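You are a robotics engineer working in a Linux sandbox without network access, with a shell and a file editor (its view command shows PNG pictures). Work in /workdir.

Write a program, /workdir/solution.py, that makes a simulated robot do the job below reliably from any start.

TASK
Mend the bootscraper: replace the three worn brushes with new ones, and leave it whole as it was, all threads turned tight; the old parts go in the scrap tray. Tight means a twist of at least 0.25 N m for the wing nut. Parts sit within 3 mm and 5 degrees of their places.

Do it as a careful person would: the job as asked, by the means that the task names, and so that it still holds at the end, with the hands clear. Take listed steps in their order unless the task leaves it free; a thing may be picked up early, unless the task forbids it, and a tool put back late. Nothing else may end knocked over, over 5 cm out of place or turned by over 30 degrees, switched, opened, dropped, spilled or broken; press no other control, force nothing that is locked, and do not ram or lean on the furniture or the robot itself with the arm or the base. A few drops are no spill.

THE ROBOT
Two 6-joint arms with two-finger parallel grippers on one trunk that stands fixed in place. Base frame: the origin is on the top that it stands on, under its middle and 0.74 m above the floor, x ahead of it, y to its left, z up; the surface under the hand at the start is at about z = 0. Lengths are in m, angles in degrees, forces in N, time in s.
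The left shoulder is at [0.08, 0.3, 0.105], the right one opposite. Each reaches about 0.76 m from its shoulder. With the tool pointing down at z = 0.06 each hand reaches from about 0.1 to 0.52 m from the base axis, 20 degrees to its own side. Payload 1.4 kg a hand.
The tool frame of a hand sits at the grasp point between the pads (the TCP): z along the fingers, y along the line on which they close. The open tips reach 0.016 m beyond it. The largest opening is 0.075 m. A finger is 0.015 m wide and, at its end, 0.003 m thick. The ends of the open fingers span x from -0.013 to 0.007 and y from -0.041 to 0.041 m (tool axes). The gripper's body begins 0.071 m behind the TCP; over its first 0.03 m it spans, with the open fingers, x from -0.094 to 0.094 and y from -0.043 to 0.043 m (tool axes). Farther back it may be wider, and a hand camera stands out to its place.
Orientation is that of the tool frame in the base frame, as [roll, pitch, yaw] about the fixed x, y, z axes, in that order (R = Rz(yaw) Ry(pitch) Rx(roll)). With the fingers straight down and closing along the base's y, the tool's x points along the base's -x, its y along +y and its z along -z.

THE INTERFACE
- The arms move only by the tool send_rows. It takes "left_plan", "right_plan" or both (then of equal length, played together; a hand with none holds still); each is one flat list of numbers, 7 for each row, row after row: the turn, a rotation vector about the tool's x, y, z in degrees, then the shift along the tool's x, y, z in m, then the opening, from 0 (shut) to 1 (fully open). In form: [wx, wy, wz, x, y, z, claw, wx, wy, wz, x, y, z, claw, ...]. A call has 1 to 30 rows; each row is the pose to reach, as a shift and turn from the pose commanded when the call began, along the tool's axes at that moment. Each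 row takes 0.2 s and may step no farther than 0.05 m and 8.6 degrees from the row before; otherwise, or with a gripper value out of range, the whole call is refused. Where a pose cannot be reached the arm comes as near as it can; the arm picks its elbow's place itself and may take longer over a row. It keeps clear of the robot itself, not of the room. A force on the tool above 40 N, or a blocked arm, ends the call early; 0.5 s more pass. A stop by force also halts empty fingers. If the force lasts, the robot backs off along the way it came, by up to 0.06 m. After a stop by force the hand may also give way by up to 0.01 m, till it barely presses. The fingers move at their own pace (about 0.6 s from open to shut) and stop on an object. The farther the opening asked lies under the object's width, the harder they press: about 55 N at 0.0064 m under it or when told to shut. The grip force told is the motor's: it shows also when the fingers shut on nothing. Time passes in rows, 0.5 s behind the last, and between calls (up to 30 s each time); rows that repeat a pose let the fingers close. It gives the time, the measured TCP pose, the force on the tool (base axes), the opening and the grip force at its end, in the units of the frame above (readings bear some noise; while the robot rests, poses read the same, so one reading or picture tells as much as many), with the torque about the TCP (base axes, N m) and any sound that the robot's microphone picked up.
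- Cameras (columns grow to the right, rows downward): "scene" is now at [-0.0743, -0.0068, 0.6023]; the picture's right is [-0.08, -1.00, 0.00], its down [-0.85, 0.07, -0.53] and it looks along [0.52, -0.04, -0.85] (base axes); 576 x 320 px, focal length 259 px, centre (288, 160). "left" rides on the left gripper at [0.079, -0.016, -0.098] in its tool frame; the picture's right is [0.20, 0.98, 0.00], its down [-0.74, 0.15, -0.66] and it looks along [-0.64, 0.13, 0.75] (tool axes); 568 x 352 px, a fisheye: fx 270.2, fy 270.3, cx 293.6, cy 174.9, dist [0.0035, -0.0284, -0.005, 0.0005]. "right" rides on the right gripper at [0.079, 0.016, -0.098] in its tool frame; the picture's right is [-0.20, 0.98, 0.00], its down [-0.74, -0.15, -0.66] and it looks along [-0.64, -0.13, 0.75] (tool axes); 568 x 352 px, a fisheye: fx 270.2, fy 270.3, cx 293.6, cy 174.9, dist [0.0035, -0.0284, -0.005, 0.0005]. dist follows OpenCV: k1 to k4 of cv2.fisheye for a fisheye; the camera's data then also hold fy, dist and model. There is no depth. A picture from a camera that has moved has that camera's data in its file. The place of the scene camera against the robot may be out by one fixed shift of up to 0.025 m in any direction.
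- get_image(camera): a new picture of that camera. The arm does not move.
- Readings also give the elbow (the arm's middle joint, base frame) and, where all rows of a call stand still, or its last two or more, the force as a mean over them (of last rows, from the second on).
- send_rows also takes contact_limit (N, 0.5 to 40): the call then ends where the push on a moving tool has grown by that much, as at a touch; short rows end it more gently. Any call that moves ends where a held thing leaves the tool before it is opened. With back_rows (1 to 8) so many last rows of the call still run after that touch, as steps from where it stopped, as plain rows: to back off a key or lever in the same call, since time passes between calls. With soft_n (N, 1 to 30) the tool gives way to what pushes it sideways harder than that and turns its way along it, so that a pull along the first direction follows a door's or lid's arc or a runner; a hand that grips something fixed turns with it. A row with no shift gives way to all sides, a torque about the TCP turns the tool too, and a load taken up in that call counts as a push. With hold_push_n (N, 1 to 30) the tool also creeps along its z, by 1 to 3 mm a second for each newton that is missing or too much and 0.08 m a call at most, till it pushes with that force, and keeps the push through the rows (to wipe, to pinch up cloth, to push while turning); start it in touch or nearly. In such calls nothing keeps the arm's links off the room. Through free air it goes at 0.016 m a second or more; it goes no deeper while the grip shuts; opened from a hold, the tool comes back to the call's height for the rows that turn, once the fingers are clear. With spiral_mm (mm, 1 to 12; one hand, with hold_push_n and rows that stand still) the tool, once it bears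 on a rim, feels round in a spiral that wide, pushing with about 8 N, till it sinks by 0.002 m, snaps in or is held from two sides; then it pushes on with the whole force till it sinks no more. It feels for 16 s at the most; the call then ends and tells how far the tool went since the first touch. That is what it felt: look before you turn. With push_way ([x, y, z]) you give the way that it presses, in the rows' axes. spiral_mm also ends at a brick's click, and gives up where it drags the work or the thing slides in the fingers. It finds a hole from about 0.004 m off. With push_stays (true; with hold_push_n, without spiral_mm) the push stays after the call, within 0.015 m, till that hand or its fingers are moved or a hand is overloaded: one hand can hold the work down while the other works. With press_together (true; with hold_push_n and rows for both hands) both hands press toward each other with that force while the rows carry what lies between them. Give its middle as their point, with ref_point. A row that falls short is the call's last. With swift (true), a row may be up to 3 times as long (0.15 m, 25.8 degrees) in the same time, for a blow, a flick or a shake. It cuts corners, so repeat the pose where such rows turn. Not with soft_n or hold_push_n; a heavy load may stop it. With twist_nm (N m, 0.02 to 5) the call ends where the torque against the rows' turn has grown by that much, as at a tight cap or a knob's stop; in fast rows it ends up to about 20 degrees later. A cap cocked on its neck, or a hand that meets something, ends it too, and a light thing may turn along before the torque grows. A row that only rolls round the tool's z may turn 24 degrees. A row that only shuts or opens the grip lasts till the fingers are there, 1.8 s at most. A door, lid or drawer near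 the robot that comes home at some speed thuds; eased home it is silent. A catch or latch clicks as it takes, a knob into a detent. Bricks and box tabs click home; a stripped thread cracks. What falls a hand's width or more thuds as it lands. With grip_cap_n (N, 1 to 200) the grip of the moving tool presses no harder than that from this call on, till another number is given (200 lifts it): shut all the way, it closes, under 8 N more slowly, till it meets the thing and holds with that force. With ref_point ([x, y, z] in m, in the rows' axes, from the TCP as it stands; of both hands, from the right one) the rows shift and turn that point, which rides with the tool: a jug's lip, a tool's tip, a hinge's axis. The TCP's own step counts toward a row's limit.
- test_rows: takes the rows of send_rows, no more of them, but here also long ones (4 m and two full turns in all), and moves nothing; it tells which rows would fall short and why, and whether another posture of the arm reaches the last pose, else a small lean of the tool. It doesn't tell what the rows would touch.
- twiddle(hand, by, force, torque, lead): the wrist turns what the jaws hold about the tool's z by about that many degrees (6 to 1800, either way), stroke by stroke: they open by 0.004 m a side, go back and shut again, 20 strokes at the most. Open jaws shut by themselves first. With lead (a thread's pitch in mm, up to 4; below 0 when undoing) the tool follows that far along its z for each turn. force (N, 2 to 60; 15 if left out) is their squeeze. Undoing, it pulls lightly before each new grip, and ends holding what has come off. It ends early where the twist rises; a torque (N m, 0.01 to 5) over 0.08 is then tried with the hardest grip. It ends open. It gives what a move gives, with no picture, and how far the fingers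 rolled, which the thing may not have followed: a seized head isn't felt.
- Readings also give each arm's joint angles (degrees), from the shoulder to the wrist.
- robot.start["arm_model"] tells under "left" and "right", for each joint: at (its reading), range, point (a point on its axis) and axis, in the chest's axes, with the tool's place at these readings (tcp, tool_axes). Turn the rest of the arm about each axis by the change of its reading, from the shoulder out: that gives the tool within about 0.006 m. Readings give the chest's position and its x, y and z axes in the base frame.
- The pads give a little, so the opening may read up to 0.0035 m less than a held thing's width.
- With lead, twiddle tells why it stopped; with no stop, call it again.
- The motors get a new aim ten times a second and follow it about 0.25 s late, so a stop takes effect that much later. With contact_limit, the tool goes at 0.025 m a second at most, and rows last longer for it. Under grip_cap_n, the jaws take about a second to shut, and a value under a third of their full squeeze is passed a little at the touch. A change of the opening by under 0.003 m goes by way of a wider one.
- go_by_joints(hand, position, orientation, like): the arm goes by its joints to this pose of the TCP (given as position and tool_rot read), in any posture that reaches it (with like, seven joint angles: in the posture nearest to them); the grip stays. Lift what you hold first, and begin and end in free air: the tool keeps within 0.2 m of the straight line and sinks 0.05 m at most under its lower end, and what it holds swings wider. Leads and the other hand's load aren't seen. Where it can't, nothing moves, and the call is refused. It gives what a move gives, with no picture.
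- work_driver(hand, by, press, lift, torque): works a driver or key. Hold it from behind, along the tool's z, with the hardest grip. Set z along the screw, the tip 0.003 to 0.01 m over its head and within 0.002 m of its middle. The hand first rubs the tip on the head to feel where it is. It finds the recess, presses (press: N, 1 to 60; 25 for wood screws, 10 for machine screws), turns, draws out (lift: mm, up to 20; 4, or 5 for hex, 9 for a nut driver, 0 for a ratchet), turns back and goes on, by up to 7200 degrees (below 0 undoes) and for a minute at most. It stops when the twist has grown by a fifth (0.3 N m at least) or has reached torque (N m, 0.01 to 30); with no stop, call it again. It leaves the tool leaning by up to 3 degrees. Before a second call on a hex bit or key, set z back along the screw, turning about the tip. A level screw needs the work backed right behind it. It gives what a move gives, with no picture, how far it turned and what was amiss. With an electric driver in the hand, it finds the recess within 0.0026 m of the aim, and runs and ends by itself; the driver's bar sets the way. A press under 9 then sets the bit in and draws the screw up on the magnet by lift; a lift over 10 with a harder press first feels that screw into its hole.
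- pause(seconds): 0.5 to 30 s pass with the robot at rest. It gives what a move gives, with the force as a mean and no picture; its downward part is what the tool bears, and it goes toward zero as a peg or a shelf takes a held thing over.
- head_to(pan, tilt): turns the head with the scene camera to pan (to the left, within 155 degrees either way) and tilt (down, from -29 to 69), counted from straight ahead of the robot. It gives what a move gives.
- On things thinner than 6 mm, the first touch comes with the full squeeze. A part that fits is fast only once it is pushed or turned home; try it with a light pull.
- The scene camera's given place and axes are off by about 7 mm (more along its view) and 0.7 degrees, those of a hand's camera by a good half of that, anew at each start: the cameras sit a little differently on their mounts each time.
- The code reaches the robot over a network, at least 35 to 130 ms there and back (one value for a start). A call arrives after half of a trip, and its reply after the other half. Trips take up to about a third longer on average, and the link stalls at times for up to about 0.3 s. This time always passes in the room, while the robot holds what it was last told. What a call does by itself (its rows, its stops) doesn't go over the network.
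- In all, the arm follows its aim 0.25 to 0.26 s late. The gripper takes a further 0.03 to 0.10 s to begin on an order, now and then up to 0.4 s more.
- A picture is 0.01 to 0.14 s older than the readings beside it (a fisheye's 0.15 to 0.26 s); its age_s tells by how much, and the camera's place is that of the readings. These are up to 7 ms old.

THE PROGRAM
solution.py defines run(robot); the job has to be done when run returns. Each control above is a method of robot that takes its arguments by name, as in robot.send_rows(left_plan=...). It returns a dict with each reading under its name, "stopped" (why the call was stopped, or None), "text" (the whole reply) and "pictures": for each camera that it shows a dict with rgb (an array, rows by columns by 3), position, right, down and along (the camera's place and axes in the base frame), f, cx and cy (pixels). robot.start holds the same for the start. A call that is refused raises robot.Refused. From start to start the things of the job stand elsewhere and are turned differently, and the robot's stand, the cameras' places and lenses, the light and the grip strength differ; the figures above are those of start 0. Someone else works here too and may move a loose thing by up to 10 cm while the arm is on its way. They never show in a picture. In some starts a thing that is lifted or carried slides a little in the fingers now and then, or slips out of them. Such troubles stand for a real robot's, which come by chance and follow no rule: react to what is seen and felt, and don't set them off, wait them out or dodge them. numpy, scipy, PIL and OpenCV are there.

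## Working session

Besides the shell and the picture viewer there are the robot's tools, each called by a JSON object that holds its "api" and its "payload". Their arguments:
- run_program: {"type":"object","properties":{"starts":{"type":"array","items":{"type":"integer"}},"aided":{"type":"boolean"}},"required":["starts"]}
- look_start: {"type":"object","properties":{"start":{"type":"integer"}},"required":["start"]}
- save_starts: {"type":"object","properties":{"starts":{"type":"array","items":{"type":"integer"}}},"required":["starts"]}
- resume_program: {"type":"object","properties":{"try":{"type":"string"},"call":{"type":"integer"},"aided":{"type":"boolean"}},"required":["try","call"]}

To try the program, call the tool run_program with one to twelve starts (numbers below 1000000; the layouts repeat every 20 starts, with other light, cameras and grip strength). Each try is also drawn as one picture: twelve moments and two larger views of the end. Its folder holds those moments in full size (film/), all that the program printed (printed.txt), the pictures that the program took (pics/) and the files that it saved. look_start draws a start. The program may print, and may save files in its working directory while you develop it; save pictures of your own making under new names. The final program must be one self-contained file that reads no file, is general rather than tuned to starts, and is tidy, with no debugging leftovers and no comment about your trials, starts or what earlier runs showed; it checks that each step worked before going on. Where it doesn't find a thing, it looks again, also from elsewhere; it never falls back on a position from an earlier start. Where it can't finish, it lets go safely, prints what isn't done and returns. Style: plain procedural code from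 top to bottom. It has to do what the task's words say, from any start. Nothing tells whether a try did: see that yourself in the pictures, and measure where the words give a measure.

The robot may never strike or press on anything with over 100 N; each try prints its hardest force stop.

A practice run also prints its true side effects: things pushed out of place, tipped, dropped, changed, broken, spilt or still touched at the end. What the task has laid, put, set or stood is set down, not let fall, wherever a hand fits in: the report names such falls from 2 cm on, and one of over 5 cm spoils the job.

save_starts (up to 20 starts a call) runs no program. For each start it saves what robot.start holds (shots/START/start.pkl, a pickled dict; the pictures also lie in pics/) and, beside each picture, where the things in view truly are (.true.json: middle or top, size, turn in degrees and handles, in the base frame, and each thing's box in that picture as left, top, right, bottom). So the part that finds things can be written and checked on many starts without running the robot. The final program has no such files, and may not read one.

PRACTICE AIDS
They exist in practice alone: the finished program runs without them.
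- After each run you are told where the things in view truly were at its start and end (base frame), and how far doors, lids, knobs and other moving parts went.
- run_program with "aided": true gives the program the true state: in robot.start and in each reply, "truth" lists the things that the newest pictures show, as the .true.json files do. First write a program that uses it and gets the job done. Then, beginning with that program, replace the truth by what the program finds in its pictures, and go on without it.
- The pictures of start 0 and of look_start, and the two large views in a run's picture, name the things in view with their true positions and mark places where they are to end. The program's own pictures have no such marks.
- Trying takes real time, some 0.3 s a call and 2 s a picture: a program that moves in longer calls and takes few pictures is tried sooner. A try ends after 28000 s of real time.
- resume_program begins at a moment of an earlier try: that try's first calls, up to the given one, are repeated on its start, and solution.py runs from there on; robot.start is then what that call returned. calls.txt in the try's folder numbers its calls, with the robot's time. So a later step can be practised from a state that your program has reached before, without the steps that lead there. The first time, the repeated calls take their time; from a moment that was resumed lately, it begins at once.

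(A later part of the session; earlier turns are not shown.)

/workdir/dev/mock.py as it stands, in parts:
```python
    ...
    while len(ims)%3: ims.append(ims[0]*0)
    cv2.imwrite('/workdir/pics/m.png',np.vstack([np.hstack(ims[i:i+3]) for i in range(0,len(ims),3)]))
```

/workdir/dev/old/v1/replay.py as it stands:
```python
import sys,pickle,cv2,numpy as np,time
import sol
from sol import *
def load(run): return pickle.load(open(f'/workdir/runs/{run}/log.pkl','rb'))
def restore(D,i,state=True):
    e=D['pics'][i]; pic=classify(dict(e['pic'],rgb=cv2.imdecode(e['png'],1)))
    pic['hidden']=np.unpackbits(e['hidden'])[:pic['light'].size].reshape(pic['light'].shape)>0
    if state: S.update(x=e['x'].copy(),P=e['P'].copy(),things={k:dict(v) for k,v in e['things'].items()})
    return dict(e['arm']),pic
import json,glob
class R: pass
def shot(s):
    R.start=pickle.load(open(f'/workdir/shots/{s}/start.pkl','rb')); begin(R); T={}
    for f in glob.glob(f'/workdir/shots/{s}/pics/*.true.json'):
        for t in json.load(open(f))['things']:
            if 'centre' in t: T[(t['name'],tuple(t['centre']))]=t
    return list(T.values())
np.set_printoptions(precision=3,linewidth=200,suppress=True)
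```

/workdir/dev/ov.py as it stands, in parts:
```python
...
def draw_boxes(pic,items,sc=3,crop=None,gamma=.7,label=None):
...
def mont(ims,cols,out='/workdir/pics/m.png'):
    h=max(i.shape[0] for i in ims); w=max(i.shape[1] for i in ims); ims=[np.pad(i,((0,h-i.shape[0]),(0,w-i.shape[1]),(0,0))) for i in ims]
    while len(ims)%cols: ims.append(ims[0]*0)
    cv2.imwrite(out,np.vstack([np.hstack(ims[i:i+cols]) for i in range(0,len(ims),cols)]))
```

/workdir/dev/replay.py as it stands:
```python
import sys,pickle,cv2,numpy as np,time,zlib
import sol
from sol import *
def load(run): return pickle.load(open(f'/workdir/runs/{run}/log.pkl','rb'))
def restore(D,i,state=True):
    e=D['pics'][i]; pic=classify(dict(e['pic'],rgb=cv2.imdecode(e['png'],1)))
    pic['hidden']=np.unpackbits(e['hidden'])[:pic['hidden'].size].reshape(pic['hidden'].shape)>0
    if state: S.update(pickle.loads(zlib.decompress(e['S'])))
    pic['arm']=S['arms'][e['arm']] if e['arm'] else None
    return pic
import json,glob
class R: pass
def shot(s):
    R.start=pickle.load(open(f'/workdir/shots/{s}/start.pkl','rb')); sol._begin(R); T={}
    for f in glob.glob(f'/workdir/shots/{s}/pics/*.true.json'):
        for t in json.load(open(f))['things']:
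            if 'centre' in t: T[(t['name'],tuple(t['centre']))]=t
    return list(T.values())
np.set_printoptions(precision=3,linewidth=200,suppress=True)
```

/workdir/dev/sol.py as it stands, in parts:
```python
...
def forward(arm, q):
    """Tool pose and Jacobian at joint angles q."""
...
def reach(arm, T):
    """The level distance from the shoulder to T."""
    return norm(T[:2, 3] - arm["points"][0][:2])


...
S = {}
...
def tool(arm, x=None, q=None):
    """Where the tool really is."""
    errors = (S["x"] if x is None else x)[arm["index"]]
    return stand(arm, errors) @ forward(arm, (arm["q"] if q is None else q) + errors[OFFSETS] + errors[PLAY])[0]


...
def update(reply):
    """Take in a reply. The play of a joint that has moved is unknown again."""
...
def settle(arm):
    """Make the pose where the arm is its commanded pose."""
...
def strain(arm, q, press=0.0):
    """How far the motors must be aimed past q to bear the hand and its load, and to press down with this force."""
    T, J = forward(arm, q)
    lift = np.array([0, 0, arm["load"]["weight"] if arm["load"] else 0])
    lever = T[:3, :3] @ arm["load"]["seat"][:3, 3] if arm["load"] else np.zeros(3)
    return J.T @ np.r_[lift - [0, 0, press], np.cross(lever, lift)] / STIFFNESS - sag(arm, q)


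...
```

```bash
cd /workdir/dev && cat > t_lag.py <<'EOF'
from replay import *
import matplotlib; matplotlib.use('Agg')
EOF
python3 -c "import matplotlib" 2>&1; cat > t_lag.py <<'EOF'
from replay import *
rows=[]
for st in 20,23,24,29,32,33,35,37:
    D=load('011_start%d'%st); S.update(pickle.loads(D['S'])); last={}
    for m in D['moves']:
        a=S['arms'][m['name']]; a['load']=None; p=last.get(m['name']); last[m['name']]=m
        if p is None or m['load'] or m['stop'] or m['opt']: continue
        if m['tool'][2,3]<.06 or abs(m['tool'][2,3]-.11)<.012: continue
        lag=m['qs']-m['q']-strain(a,m['q']); d=m['q']-p['q']
        rows.append(np.r_[st,a['side'],m['q'],lag,d])
R=np.array(rows); np.save('/tmp/lag.npy',R)
im=np.full((600,1200,3),255,np.uint8); cols={20:(0,0,255),23:(0,150,0),24:(255,0,0),29:(0,150,255),32:(200,0,200),33:(0,0,0),35:(200,200,0),37:(120,120,120)}
for j in range(6):
    x0,y0=400*(j%3),300*(j//3); q=R[:,2+j]; lo,hi=q.min(),q.max()
    for k in range(-2,3): cv2.line(im,(x0,y0+150-60*k),(x0+390,y0+150-60*k),(220,220,220),1)
    cv2.putText(im,'j%d %.0f..%.0f'%(j+1,lo,hi),(x0+5,y0+15),0,.5,(0,0,0),1)
    for r in R:
        if abs(r[14+j])>2: cv2.circle(im,(int(x0+10+370*(r[2+j]-lo)/(hi-lo)),int(y0+150-60*r[8+j])),2,cols[r[0]],-1 if r[1]>0 else 1)
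cv2.imwrite('/workdir/pics/m.png',im)
EOF
python3 t_lag.py; cd ../runs; awk '/STEP 17/{f=1} f' 011_start20/log.txt | grep -E "^t[0-9]|TRUE|TROUBLE|spots|off|fit|PHOTO" | cut -c1-150 | sed -n 20,50p
```

```text
Traceback (most recent call last):
  File "<string>", line 1, in <module>
    import matplotlib
ModuleNotFoundError: No module named 'matplotlib'
   fit 0.89 surprise 0.2 [-3.2 -0.4  0. ] [ 0.  -0.   0.3]
t800 c537 r [  97.2 -521.8   96.2] yaw 0.2 z [14.7 -0.1] lag [ 0.8  0.2 -0.3  0.2  0.5  0.9] F [ 1.  -3.6  2.9] Mz 0.01 gap 74.7 0.1   
PHOTO 72 right
   fit 0.00 surprise 0.0 [ 0.  0. -0.] [-0.  0.  0.]
      TRUE right side brush [ 154. -497.   32.] -90.0 0 est-true [-54.  -25.5  -0. ] -89.7
t803 c540 r [  94.9 -499.2   47.7] yaw -1.7 z [15.1  4.5] lag [ 0.2 -1.3 -0.   5.3 -0.6  0.9] F [-0.3  1.8  8.4] Mz 0.12 gap 75.0 1.3   
    off [-1.3 23.2  1.4] [ 4.8 -0.3 -0.6]
TROUBLE the fingers did not get down beside the right side brush
t804 c541 r [  94.9 -499.3   47.8] yaw -1.7 z [15.1  4.5] lag [ 0.2 -1.3 -0.   5.3 -0.6  0.9] F [0.5 3.1 7.3] Mz 0.12 gap 75.0 1.3   
t805 c542 r [  95.6 -498.8   99.2] yaw -1.7 z [15.1  4.5] lag [-0.1  0.3  0.8 -0.7 -0.4 -0.1] F [-1.8  1.4 -2.7] Mz 0.04 gap 74.7 0.0   
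    off [ 0.7  0.6 -0.8] [-0.   0.1 -0. ]
t807 c546 r [  57.  -523.2  124.7] yaw 0.4 z [-10.    0.1] lag [-0.2 -0.2  0.6 -0.7 -0.6 -0.3] F [-2.1  2.  -0.9] Mz 0.06 gap 74.7 0.0   
PHOTO 73 right
  spots [('0.43', array([ 138., -507.,    0.]), -172)]
   fit 1.00 surprise 0.0 [ 0.  0. -0.] [-0. -0. -0.]
   fit 0.31 surprise 4.4 [-20.7   2.    0. ] [0.  0.  0.7]
  spots [('0.46', array([ 142., -503.,    0.]), -172)]
   fit 1.00 surprise 0.0 [0. 0. 0.] [-0. -0. -0.]
   fit 0.31 surprise 2.8 [-15.8   5.1   0. ] [0.  0.  0.8]
t811 c550 r [  16.2 -523.8  126.3] yaw 0.1 z [-10.   -0.1] lag [ 0.4  0.7 -0.6  0.3 -0.6  0.4] F [ 1.2 -3.4  2.7] Mz -0.05 gap 74.7 0.0   
PHOTO 74 right
  spots [('0.44', array([ 128., -504.,    0.]), -172)]
   fit 1.00 surprise 0.0 [ 0. -0.  0.] [ 0. -0.  0.]
   fit 0.36 surprise 5.2 [-21.9   5.8   0. ] [-0.  -0.   0.7]
  spots [('0.44', array([ 128., -503.,    0.]), -172)]
   fit 1.00 surprise 0.0 [ 0.  0. -0.] [ 0. -0.  0.]
   fit 0.36 surprise 6.0 [-23.5   6.4   0. ] [-0.  -0.   0.7]
t816 c553 r [ 200.2 -439.1  147.5] yaw -44.8 z [0.1 0.2] lag [-0.4 -0.6  1.2 -1.1  0.2 -0.5] F [-0.9 -0.3 -1.1] Mz 0.03 gap 74.7 0.1   
PHOTO 75 scene
  spots []
t819 c556 r [  92.  -497.7  149.5] yaw -80.8 z [-0.2  0.1] lag [ 0.2 -0.7  0.8 -0.6 -0.2 -0.1] F [ 0.   0.4 -1. ] Mz 0.03 gap 74.7 0.0   
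```

View /workdir/pics/m.png

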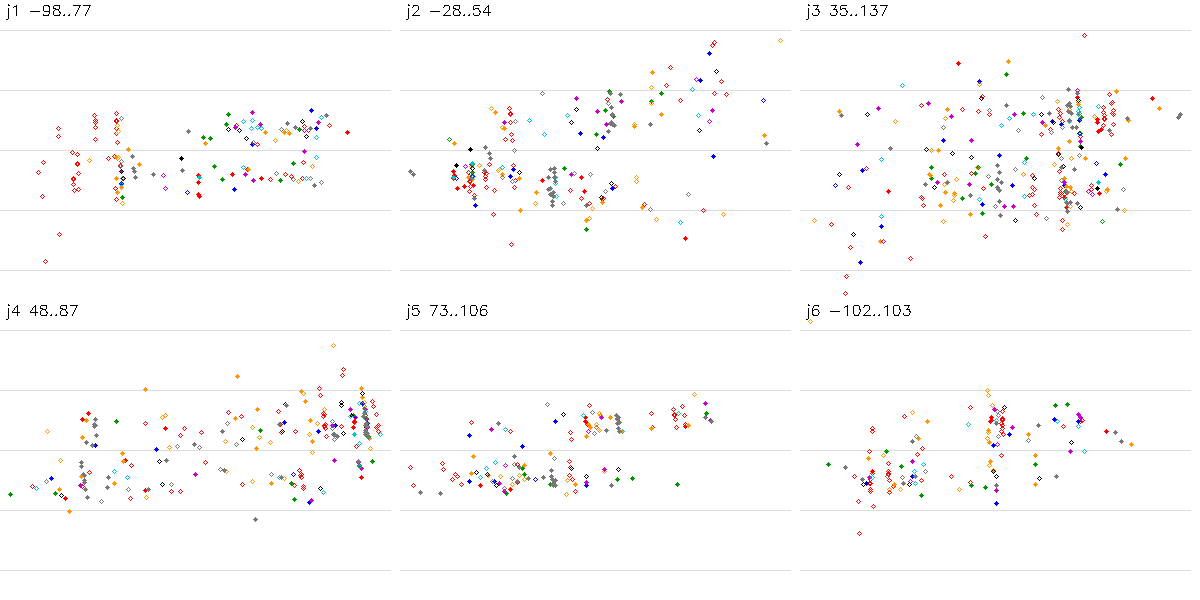

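```bash
cd /workdir/runs; awk '/STEP 17/{exit} 1' 011_start20/log.txt | grep -E "^t[0-9]+ c[0-9]+ r " | tail -7 | cut -c1-210; awk '/STEP 17/{f=1} f' 011_start20/log.txt | grep -E "^t[0-9]|TROUBLE|spots|PHOTO|fit 0" | cut -c1-110 | sed -n 36,64p; cd ../dev; python3 view.py 011_start20 3 0.7 72 73 74 76 77 78 79 80 81
```

```text
t771 c513 r [390.6  -6.1 106.9] yaw 132.3 z [-6.4  7.7] lag [-0.4 -0.5  0.6 -0.9  0.3  0.5] F [-2.2 -2.5 -1.3] Mz -0.01 gap 75.0 0.0 {'swift': True}  
t772 c514 r [389.5  -6.9 108.2] yaw 132.6 z [-6.8  7.4] lag [-0.4 -0.3 -0.1  0.1  0.2  0.1] F [-0.6 -1.9  0.8] Mz 0.02 gap 15.6 55.3   
t777 c515 r [385.8  -6.1 108.1] yaw 35.6 z [8.7 5.7] lag [  2.   -1.7   1.  -10.8  -9.1 -82.4] F [1.8 2.  2.1] Mz -0.03 gap 15.6 55.3 {'swift': False, 'twist_nm': 0.4} stopped in row 16 (right hand): the torque
t778 c516 r [386.5  -6.5 107.9] yaw 30.8 z [9.3 4.9] lag [ 0.6 -0.7  0.6 -1.  -0.4 -4.3] F [ 1.  -0.8  1.6] Mz 0.49 gap 15.6 55.2   
t779 c517 r [386.6  -6.6 108.1] yaw 30.9 z [9.3 4.9] lag [ 0.4 -0.5  0.4 -0.4 -0.4 -0.5] F [-1.8  0.3  0.3] Mz 0.0 gap 15.6 55.5   
t780 c518 r [386.5  -6.8 108. ] yaw 30.9 z [9.3 4.9] lag [ 0.4 -0.5  0.4 -0.4 -0.4 -0.5] F [-1.2 -0.2 -0.3] Mz -0.02 gap 74.7 0.0   
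t781 c519 r [385.7  -8.8 139.3] yaw 31.3 z [9.5 5.1] lag [ 0.3 -1.6  2.1 -1.3 -0.3 -0.3] F [-5.8 -4.5 -3.2] Mz -0.03 gap 74.7 0.1   
  spots []
t819 c556 r [  92.  -497.7  149.5] yaw -80.8 z [-0.2  0.1] lag [ 0.2 -0.7  0.8 -0.6 -0.2 -0.1] F [ 0.   0.4 -1
PHOTO 76 right
  spots [('0.40', array([ 151., -473.,    0.]), -172)]
   fit 0.62 surprise 5.4 [-2.2 23.   0. ] [-0.   0.   0.8]
TROUBLE the right side brush was not at its place
t822 c559 r [  91.9 -497.7  149.6] yaw -80.9 z [-0.3  0.2] lag [ 0.2 -0.7  0.8 -0.5 -0.2 -0.1] F [ 0.2  2.1 -1
t823 c560 r [  91.2 -496.7  174. ] yaw -81.0 z [-0.3  0.3] lag [-0.5 -0.6  0.7 -0.6 -0.2 -0.4] F [-0.7  2.6 -3
t828 c564 r [ 110.4 -486.3  125.9] yaw 8.6 z [-9.6 -1.4] lag [-0.6  0.4 -0.4  0.2 -0.9  0.4] F [ 0.2 -1.8  1.4
PHOTO 77 right
  spots [('0.35', array([ 150., -480.,    0.]), -172)]
   fit 0.42 surprise 0.1 [-2.7 -1.   0. ] [0.  0.  0.7]
  spots [('0.35', array([ 149., -482.,    0.]), -172)]
   fit 0.42 surprise 0.2 [-3.6 -2.5  0. ] [0.  0.  0.7]
t832 c568 r [  71.5 -492.5  127.5] yaw 8.8 z [-9.9 -1.5] lag [ 0.6  0.5 -0.8  0.6 -0.6  0.6] F [ 1.6 -1.7  2.8
PHOTO 78 right
  spots [('0.32', array([ 144., -480.,    0.]), -172)]
   fit 0.39 surprise 1.5 [-12.3   0.   -0. ] [-0.   0.   0.4]
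  spots [('0.33', array([ 142., -482.,    0.]), -172)]
   fit 0.38 surprise 1.9 [-13.8  -1.4  -0. ] [-0.  -0.   0.4]
t837 c571 r [ 199.  -440.6  149. ] yaw -44.9 z [-0.1  0.1] lag [-0.6 -0.5  0.7 -0.7  0.5 -0.6] F [-2.5  1.9 -2
PHOTO 79 scene
  spots []
t840 c574 r [ 146.4 -479.6  149.9] yaw -63.9 z [-0.2  0.1] lag [ 0.1 -0.5  0.5 -0.4 -0.2 -0.5] F [ 0.3  0.3 -1
PHOTO 80 right
  spots [('0.38', array([ 153., -474.,    0.]), -172)]
   fit 0.68 surprise 4.1 [-0.6 20.1  0. ] [-0.  -0.   0.6]
TROUBLE the right side brush was not at its place
t843 c577 r [ 146.2 -479.8  150. ] yaw -64.0 z [-0.2  0.1] lag [ 0.  -0.4  0.5 -0.4 -0.2 -0.5] F [-0.1  0.8 -1
```

View /workdir/pics/m.png

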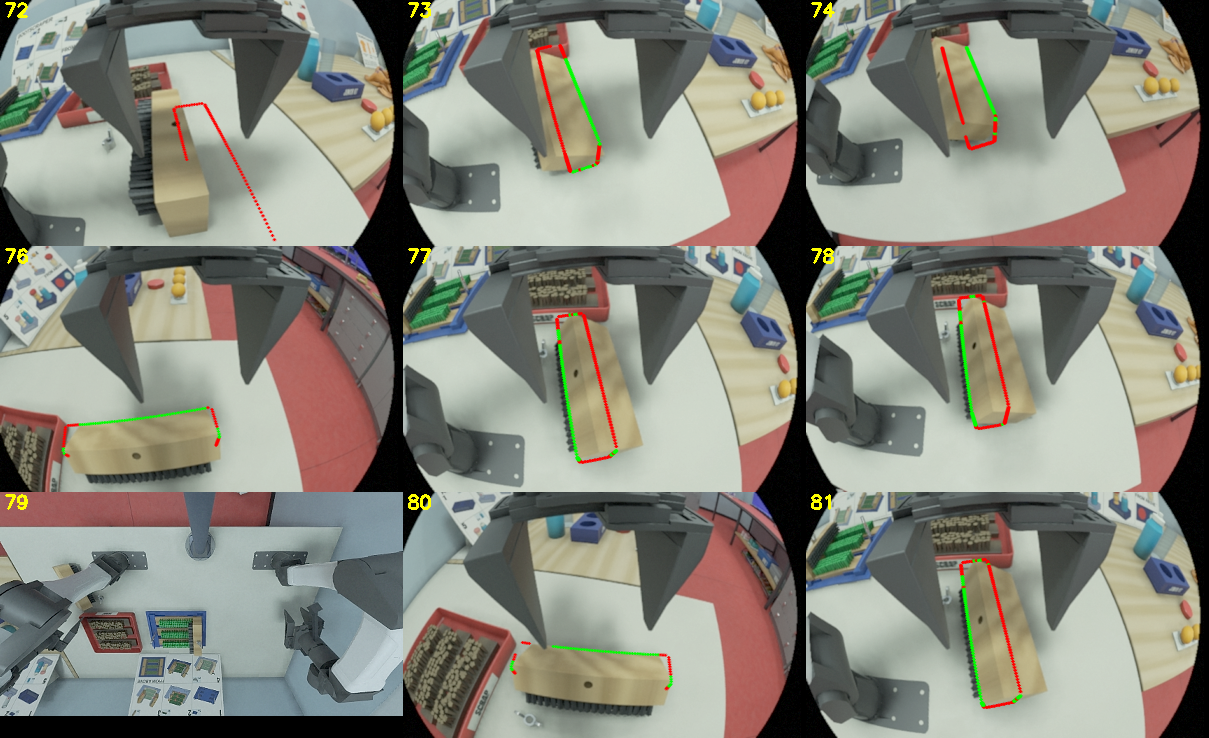

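```bash
cd /workdir/runs; grep -B9 "did not go down" 011_start37/log.txt | cut -c1-150; for r in 011_start20 011_start29 011_start37; do echo $r; grep -E "measure|short" $r/log.txt | cut -c1-140 | grep -A1 -B1 -E "measure new brush . \['0...'\]|measure .*side brush \['0...'\]" | grep -E "\['0...'\]"; done; grep -h -B2 -A1 "short 4.1" 011_start29/log.txt | cut -c1-150
```

```text
      TRUE new brush 3 [273. -59.  56.] 90.0 1 est-true [-0.5  0.2  0.3] 0.2 base [0.335, -0.058] -90.0 est-true [-1.1 -0.3]
t646 c402 l [272.6 -59.4  34.5] yaw -89.8 z [-0.1 -9.5] lag [-0.2  0.4 -0.5  1.2 -0.4 -0.2] F [ 2.5 -3.9  3.3] Mz -0.05 gap 39.1 49.2   
    off [-2.2  1.5  3.7] [ 0.3  0.1 -0. ]
t647 c403 l [272.  -59.2  34.1] yaw -89.9 z [ 0.  -9.7] lag [-0.4 -0.6 -1.6  1.3  0.3 -0.5] F [ 3.3 -5.5  6.4] Mz -0.02 gap 39.1 49.7   
    off [0.2 0.7 4.3] [ 0.1 -0.  -0.1]
      TRUE new brush 3 [273. -58.  27.] 90.0 0 est-true [-0.9  0.3  4.3] -0.0 base [0.335, -0.058] -90.0 est-true [-1.1 -0.3]
  short 4.3
t649 c404 l [271.4 -59.3  65.4] yaw -90.0 z [-0.4 -9.2] lag [-0.2  1.4  0.4 -0.2  0.3 -0.5] F [ 0.1 -0.1 -2.1] Mz -0.02 gap 39.1 49.4   
    off [-0.4  0.6 -3.4] [ 0.6  0.3 -0.2]
TROUBLE the new brush 3 did not go down into its place
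011_start20
  measure new brush 3 ['0.00'] [0. 0. 0.] [-0. -0.  0.] sd [3. 3. 5.]
  measure left side brush ['0.00'] [ 0. -0.  0.] [-0. -0.  0.] sd [3. 3. 5.]
011_start29
  measure new brush 1 ['0.00'] [ 0. -0.  0.] [ 0. -0. -0.] sd [3. 3. 5.]
  measure new brush 3 ['0.99'] [-0.6  0.4  0.1] [-0.4 -0.3  0.2] sd [1.4 1.  1. ]
  measure right side brush ['0.97'] [1.2 0.5 0.3] [0.6 0.4 0.2] sd [1.9 1.7 0.8]
011_start37
  measure new brush 1 ['0.00'] [ 0. -0.  0.] [-0. -0. -0.] sd [3. 3. 5.]
    off [-1.9  0.1  4.1] [ 0.3  0.5 -0.3]
      TRUE right side brush [ 160. -499.   32.] -90.0 1 est-true [-2.  -4.9  4. ] 89.7
  short 4.1
t188 c111 r [ 151.7 -503.5   47.2] yaw 0.1 z [14.2  0.1] lag [ 0.2 -0.3 -0.5  0.3  0.3  0.3] F [1.2 2.4 3.3] Mz -0.02 gap 55.9 54.8   
```

```bash
cd /workdir/runs; cat 011_start*/log.txt | grep -A1 "  see " | grep -E "see|fit" | paste - - | awk '{k=$2; for(i=1;i<=NF;i++) if($i=="fit") f=$(i+1); else if($i=="surprise") s=$(i+1); print k, f, s}' | sort -k1,1 -k2,2n | awk '{a[$1]=a[$1]" "$2; n[$1]++; if($3>15) b[$1]=b[$1]" "$3} END{for(k in a) print k, n[k], substr(a[k],1,130), "| surprise", b[k]}'; grep -h "measure.*side" 011_start*/log.txt | awk -F']' '{print $1"]" $2"]" $3"]"}' | cut -c11-130 | sed -n 1,60p | awk 'NR%3==0'
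```

```text
left 22  0.82 0.84 0.84 0.84 0.84 0.85 0.87 0.87 0.90 0.93 0.96 0.99 0.99 1.00 1.00 1.00 1.00 1.00 1.00 1.00 1.00 1.00 | surprise 
new 52  0.65 0.66 0.76 0.83 0.87 0.91 0.91 0.93 0.94 0.95 0.97 0.97 0.98 0.98 0.98 0.98 0.98 0.98 0.98 0.98 0.98 0.99 0.99 0.99 0.99 0.99 | surprise 
base 226  0.52 0.58 0.69 0.69 0.72 0.74 0.74 0.75 0.75 0.76 0.76 0.76 0.76 0.76 0.76 0.76 0.76 0.76 0.77 0.78 0.79 0.79 0.80 0.80 0.80 0.80 | surprise 
right 41  0.00 0.31 0.31 0.36 0.36 0.37 0.38 0.38 0.38 0.38 0.38 0.38 0.38 0.38 0.39 0.39 0.39 0.42 0.42 0.44 0.46 0.46 0.46 0.46 0.46 0.47 | surprise 
left side brush ['0.51', '0.52', '0.51', '0.52', '0.52', '0.51'] [ 0.2 -0.4  0.3] [ 0.1  0.  -0.1]
left side brush ['0.56', '0.56', '0.56', '0.56', '0.56', '0.56'] [ 0.4 -0.   0.1] [ 0. -0. -0.]
right side brush ['0.62', '0.62', '0.62', '0.62', '0.62', '0.62'] [-0.4  0.   0.2] [0.1 0.2 0. ]
left side brush ['0.62', '0.61', '0.62', '0.61', '0.62', '0.62'] [-0.1 -0.1  0.5] [ 0.1  0.4 -0.1]
right side brush ['0.92', '0.93', '0.93', '0.93', '0.93', '0.92'] [-0.1  0.4 -0.7] [-0.1 -0.1 -0.2]
left side brush ['0.45', '0.45', '0.47', '0.45', '0.47', '0.47'] [-1.1  0.2 -0.2] [-0.1 -0.6 -0.1]
right side brush ['0.66', '0.66', '0.66', '0.66', '0.66', '0.66'] [-1.1 -0.1  0.3] [ 0.  -0.2 -0.3]
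right side brush ['0.88', '0.88', '0.88', '0.88', '0.88', '0.88'] [-0.1 -0.1 -1.7] [ 0.1  0.2 -0.4]
right side brush ['0.99', '0.99', '0.99', '0.99', '0.99', '0.99'] [-0.1 -0.   0.3] [ 0.1  0.  -0. ]
right side brush ['0.95', '0.95', '0.95', '0.95', '0.95', '0.95'] [-0.5 -0.2  0.2] [ 0.1 -0.5 -0.3]
left side brush ['0.80', '0.80', '0.80', '0.81', '0.80', '0.80'] [ 0.1 -0.2 -0.5] [0.1 0.  0.1]
left side brush ['0.78', '0.78', '0.78', '0.78', '0.78', '0.78'] [ 0.3  0.1 -0.3] [-0.1  0.6 -0.1]
left side brush ['0.99', '0.99', '0.99', '0.99', '0.99', '0.99'] [  0.5  -0.3 -16.8] [ 0.1 -0.   0.1]
left side brush ['0.87', '0.87', '0.87', '0.87', '0.87', '0.87'] [-0.7 -0.3 -0.2] [ 0.1  0.4 -0.1]
left side brush ['0.82', '0.81', '0.82', '0.81', '0.82', '0.81'] [-0.4 -0.4 -0.2] [ 0.1  0.4 -0.3]
```

```bash
cd /workdir/runs; awk '/STEP 10/{f=1} f' 011_start37/log.txt | grep -E "spots|PHOTO|lookouts|TROUBLE" | head -22 | cut -c1-120; for r in 011_start*; do grep -m9 "spots" $r/log.txt | sed -n 2p | cut -c1-100;  grep "spots" $r/log.txt | sed -n 5p | cut -c1-100; done; cd ../dev;  python3 view.py 011_start37 3 0.7 2 28 31 34 35 40 raw
```

```text
  lookouts 4 [('1.9', array([-0.,  0., 80.]), -1), ('2.0', array([-0.,  0., 80.]), -30)]
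PHOTO 32 right
PHOTO 33 right
  lookouts 12 [('5.6', array([-0., 70., 80.]), 0), ('6.2', array([-40.,  70.,  80.]), 0)]
PHOTO 34 right
  spots []
  spots []
PHOTO 35 right
  spots []
  spots []
PHOTO 36 scene
  spots [('0.48', array([ 341., -357.,    0.]), -1)]
TROUBLE the tray was not at its place
  lookouts 11 [('5.6', array([-0., 70., 80.]), 0), ('6.2', array([-40.,  70.,  80.]), 0)]
PHOTO 37 right
  spots []
  spots []
PHOTO 38 right
  spots []
  spots []
PHOTO 39 scene
  spots [('0.48', array([ 341., -357.,    0.]), -1)]
  spots [('0.73', array([ 425., -414.,    0.]), -1), ('0.43', array([-147., -144.,    0.]), -1), ('0
  spots [('0.72', array([ 425., -417.,    0.]), -1)]
  spots [('0.57', array([ 406., -130.,    0.]), -1), ('0.39', array([-174., -180.,    0.]), -1), ('0
  spots [('0.66', array([ 400., -127.,    0.]), -1)]
  spots [('0.76', array([ 411., -198.,    0.]), -1), ('0.44', array([-161., -116.,    0.]), -1), ('0
  spots [('0.71', array([ 414., -201.,    0.]), -1)]
  spots [('0.55', array([ 406., -306.,    0.]), -1), ('0.44', array([-183.,  154.,    0.]), -1), ('0
  spots [('0.57', array([ 406., -315.,    0.]), -1)]
  spots [('0.62', array([ 416., -220.,    0.]), -1), ('0.43', array([-165., -144.,    0.]), -1), ('0
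  spots [('0.64', array([ 412., -217.,    0.]), -1)]
  spots [('0.77', array([ 416., -423.,    0.]), -1), ('0.41', array([-161., -139.,    0.]), -1), ('0
  spots [('0.74', array([ 416., -422.,    0.]), -1)]
  spots [('0.76', array([ 362., -414.,    0.]), -1)]
  spots [('0.71', array([ 358., -414.,    0.]), -1)]
  spots [('0.78', array([ 348., -342.,    0.]), -1)]
  spots [('0.75', array([ 348., -342.,    0.]), -1)]
```

View /workdir/pics/m.png

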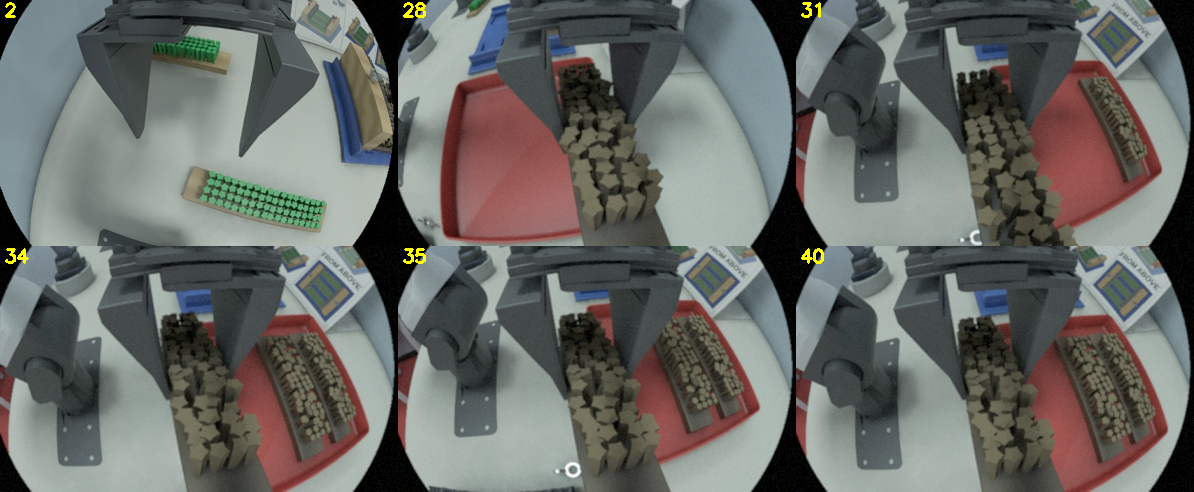

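```bash
cd /workdir/dev; grep -B8 "slipped" ../runs/011_start35/log.txt | cut -c1-140; python3 - <<'EOF'
from ov import *
ims=[]
for run,idx in ('011_start35',(28,29,30)),('011_start24',(28,29,30)):
    D=load(run)
    for i in idx:
        pic=restore(D,i); ims.append(draw_boxes(pic,[],.7,label=i))
    print([(t['centre'],t['yaw'],t['tilt'],t['size']) for t in D['pics'][idx[0]]['truth'] if t['name'].startswith('worn')])
mont(ims,3)
EOF
```

```text
  TEST [ 409. -368.  104.] right hand would fall short: row 6 (row 6: joint 6 at its end (1 is at the shoulder); short by 0.033 m and 154.0 
  TEST [ 340. -327.  104.] right hand would fall short: row 6 (row 6: joint 6 at its end (1 is at the shoulder); short by 0.021 m and 118.0 
  TEST [ 339. -367.  104.] right hand would fall short: row 6 (row 6: joint 6 at its end (1 is at the shoulder); short by 0.026 m and 156.0 
  TEST [ 339. -407.  104.] right hand would fall short: row 6 (row 6: joint 6 at its end (1 is at the shoulder); short by 0.031 m and 163.0 
  TEST [ 339. -367.  104.] right hand would fall short: row 6 (row 6: joint 6 at its end (1 is at the shoulder); short by 0.025 m and 126.0 
  TEST [ 339. -367.  104.] every row is in reach
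 travel height 0.16 room 14.3 rows 26
t376 c233 r [ 319.8 -216.   156.8] yaw 25.6 z [1.3 7.2] lag [ 37.  -10.7  -3.    1.5  -1.3 -49.2] F [-1.8  0.6 -0.9] Mz -0.01 gap 0.0 37.8  
TROUBLE the worn brush 1 slipped out of the fingers
[([0.207, -0.153, 0.025], -145.0, 175, [0.184, 0.04, 0.038]), ([0.335, -0.108, 0.027], -90.0, 0, [0.184, 0.04, 0.038]), ([0.397, -0.108, 0.027], -90.0, 0, [0.184, 0.04, 0.038])]
[([0.323, 0.091, 0.034], -90.0, 4, [0.184, 0.04, 0.038]), ([0.385, 0.093, 0.027], -90.0, 0, [0.184, 0.04, 0.038]), ([0.447, 0.092, 0.027], -90.0, 0, [0.184, 0.04, 0.038])]
```

View /workdir/pics/m.png

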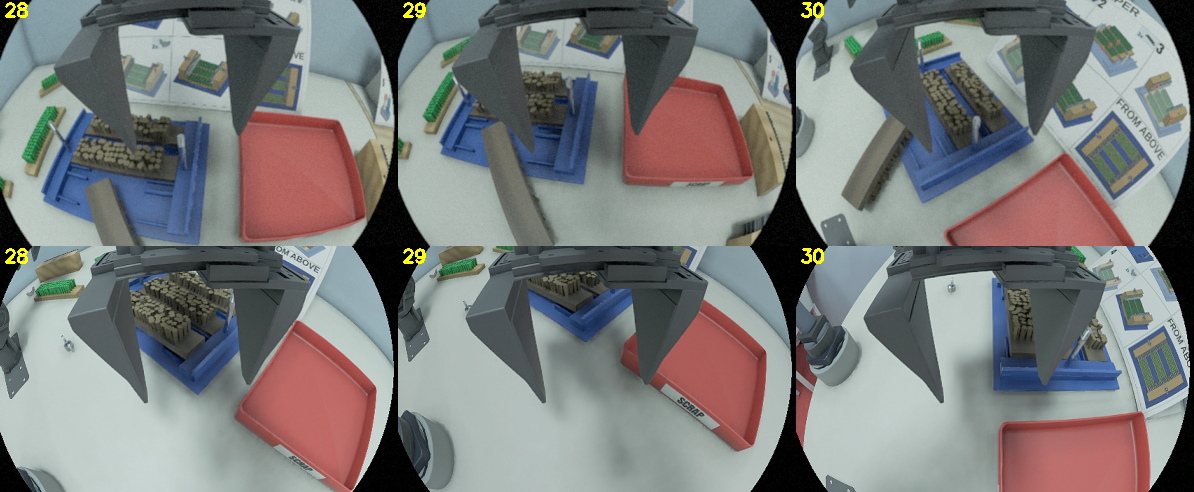

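```bash
cd /workdir/dev
cat > t_lag.py <<'EOF'
from replay import *
rows=[]
for st in 20,23,24,29,32,33,35,37:
    D=load('011_start%d'%st)
    for e in D['pics']:
        if not e['arm']: continue
        S.update(pickle.loads(zlib.decompress(e['S']))); a=S['arms'][e['arm']]
        lag=a['aim']-a['q']-strain(a,a['q']); J=forward(a,a['q'])[1]
        rows.append(np.r_[st,reach(a,tool(a)),a['q'],lag,J[2]])
R=np.array(rows)
for lo,hi in (.1,.25),(.25,.3),(.3,.35),(.35,.4),(.4,.45),(.45,.6):
    k=(R[:,1]>lo)&(R[:,1]<hi); L=R[k,8:14]
    print(lo,k.sum(),'pos',[round(np.percentile(l[l>0],65),2) if (l>0).any() else 0 for l in L.T],'neg',[round(np.percentile(l[l<0],35),2) if (l<0).any() else 0 for l in L.T],R[k,14:].mean(0).round(2))
EOF
python3 t_lag.py | sed 's/np.float64//g'; grep -h -A3 -B3 "\-16.8" ../runs/011_start*/log.txt | cut -c1-150
```

```text
0.1 88 pos [(0.41), (0.49), (0.57), (0.43), (0.45), (0.39)] neg [(-0.47), (-0.49), (-0.69), (-0.51), (-0.49), (-0.52)] [ 0.   -0.17 -0.21  0.04  0.02 -0.  ]
0.25 37 pos [(0.36), (0.57), (0.63), (0.44), (0.53), (0.43)] neg [(-0.37), (-0.82), (-0.63), (-0.44), (-0.51), (-0.4)] [ 0.   -0.25 -0.21  0.04  0.01  0.  ]
0.3 98 pos [(0.32), (0.6), (0.63), (0.45), (0.43), (0.46)] neg [(-0.4), (-0.82), (-0.65), (-0.53), (-0.49), (-0.42)] [ 0.   -0.3  -0.24  0.01 -0.    0.  ]
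0.35 73 pos [(0.35), (0.62), (0.64), (0.44), (0.4), (0.43)] neg [(-0.35), (-0.92), (-0.59), (-0.57), (-0.42), (-0.44)] [ 0.   -0.36 -0.25 -0.    0.01  0.  ]
0.4 70 pos [(0.41), (0.87), (0.62), (0.56), (0.43), (0.43)] neg [(-0.35), (-0.99), (-0.86), (-0.57), (-0.35), (-0.42)] [ 0.   -0.41 -0.25 -0.   -0.01  0.  ]
0.45 21 pos [(0.25), (0.92), (0.92), (0.74), (0.31), (0.22)] neg [(-0.35), (-1.11), (-1.18), (-0.67), (-0.42), (-0.38)] [ 0.   -0.45 -0.26 -0.01  0.01 -0.  ]
 travel height 0.06 room 16.9 rows 1
t705 c453 l [135.7   3.4  63.3] yaw -90.1 z [ -0.1 -14.5] lag [ 0.4  0.1  0.9  0.1 -0.2  0.2] F [-1.4  1.7  0. ] Mz 0.0 gap 55.6 51.1   
PHOTO 67 left
  measure left side brush ['0.99', '0.99', '0.99', '0.99', '0.99', '0.99'] [  0.5  -0.3 -16.8] [ 0.1 -0.   0.1] sd [1.4 0.5 0.4]
      TRUE left side brush [137.   4.  33.] 180.0 0 est-true [-0.9 -2.8  0.1] 89.9 base [0.335, -0.058] -90.0 est-true [-1.1 -0. ]
t708 c456 l [135.2   3.6  62.8] yaw -90.1 z [ -0.1 -14.4] lag [-0.4 -0.8 -1.   0.8 -0.4 -0.5] F [1.2 1.5 5.1] Mz -0.09 gap 55.6 50.9   
    off [-0.4  1.3  0.5] [ 0.4  0.2 -0.1]
```

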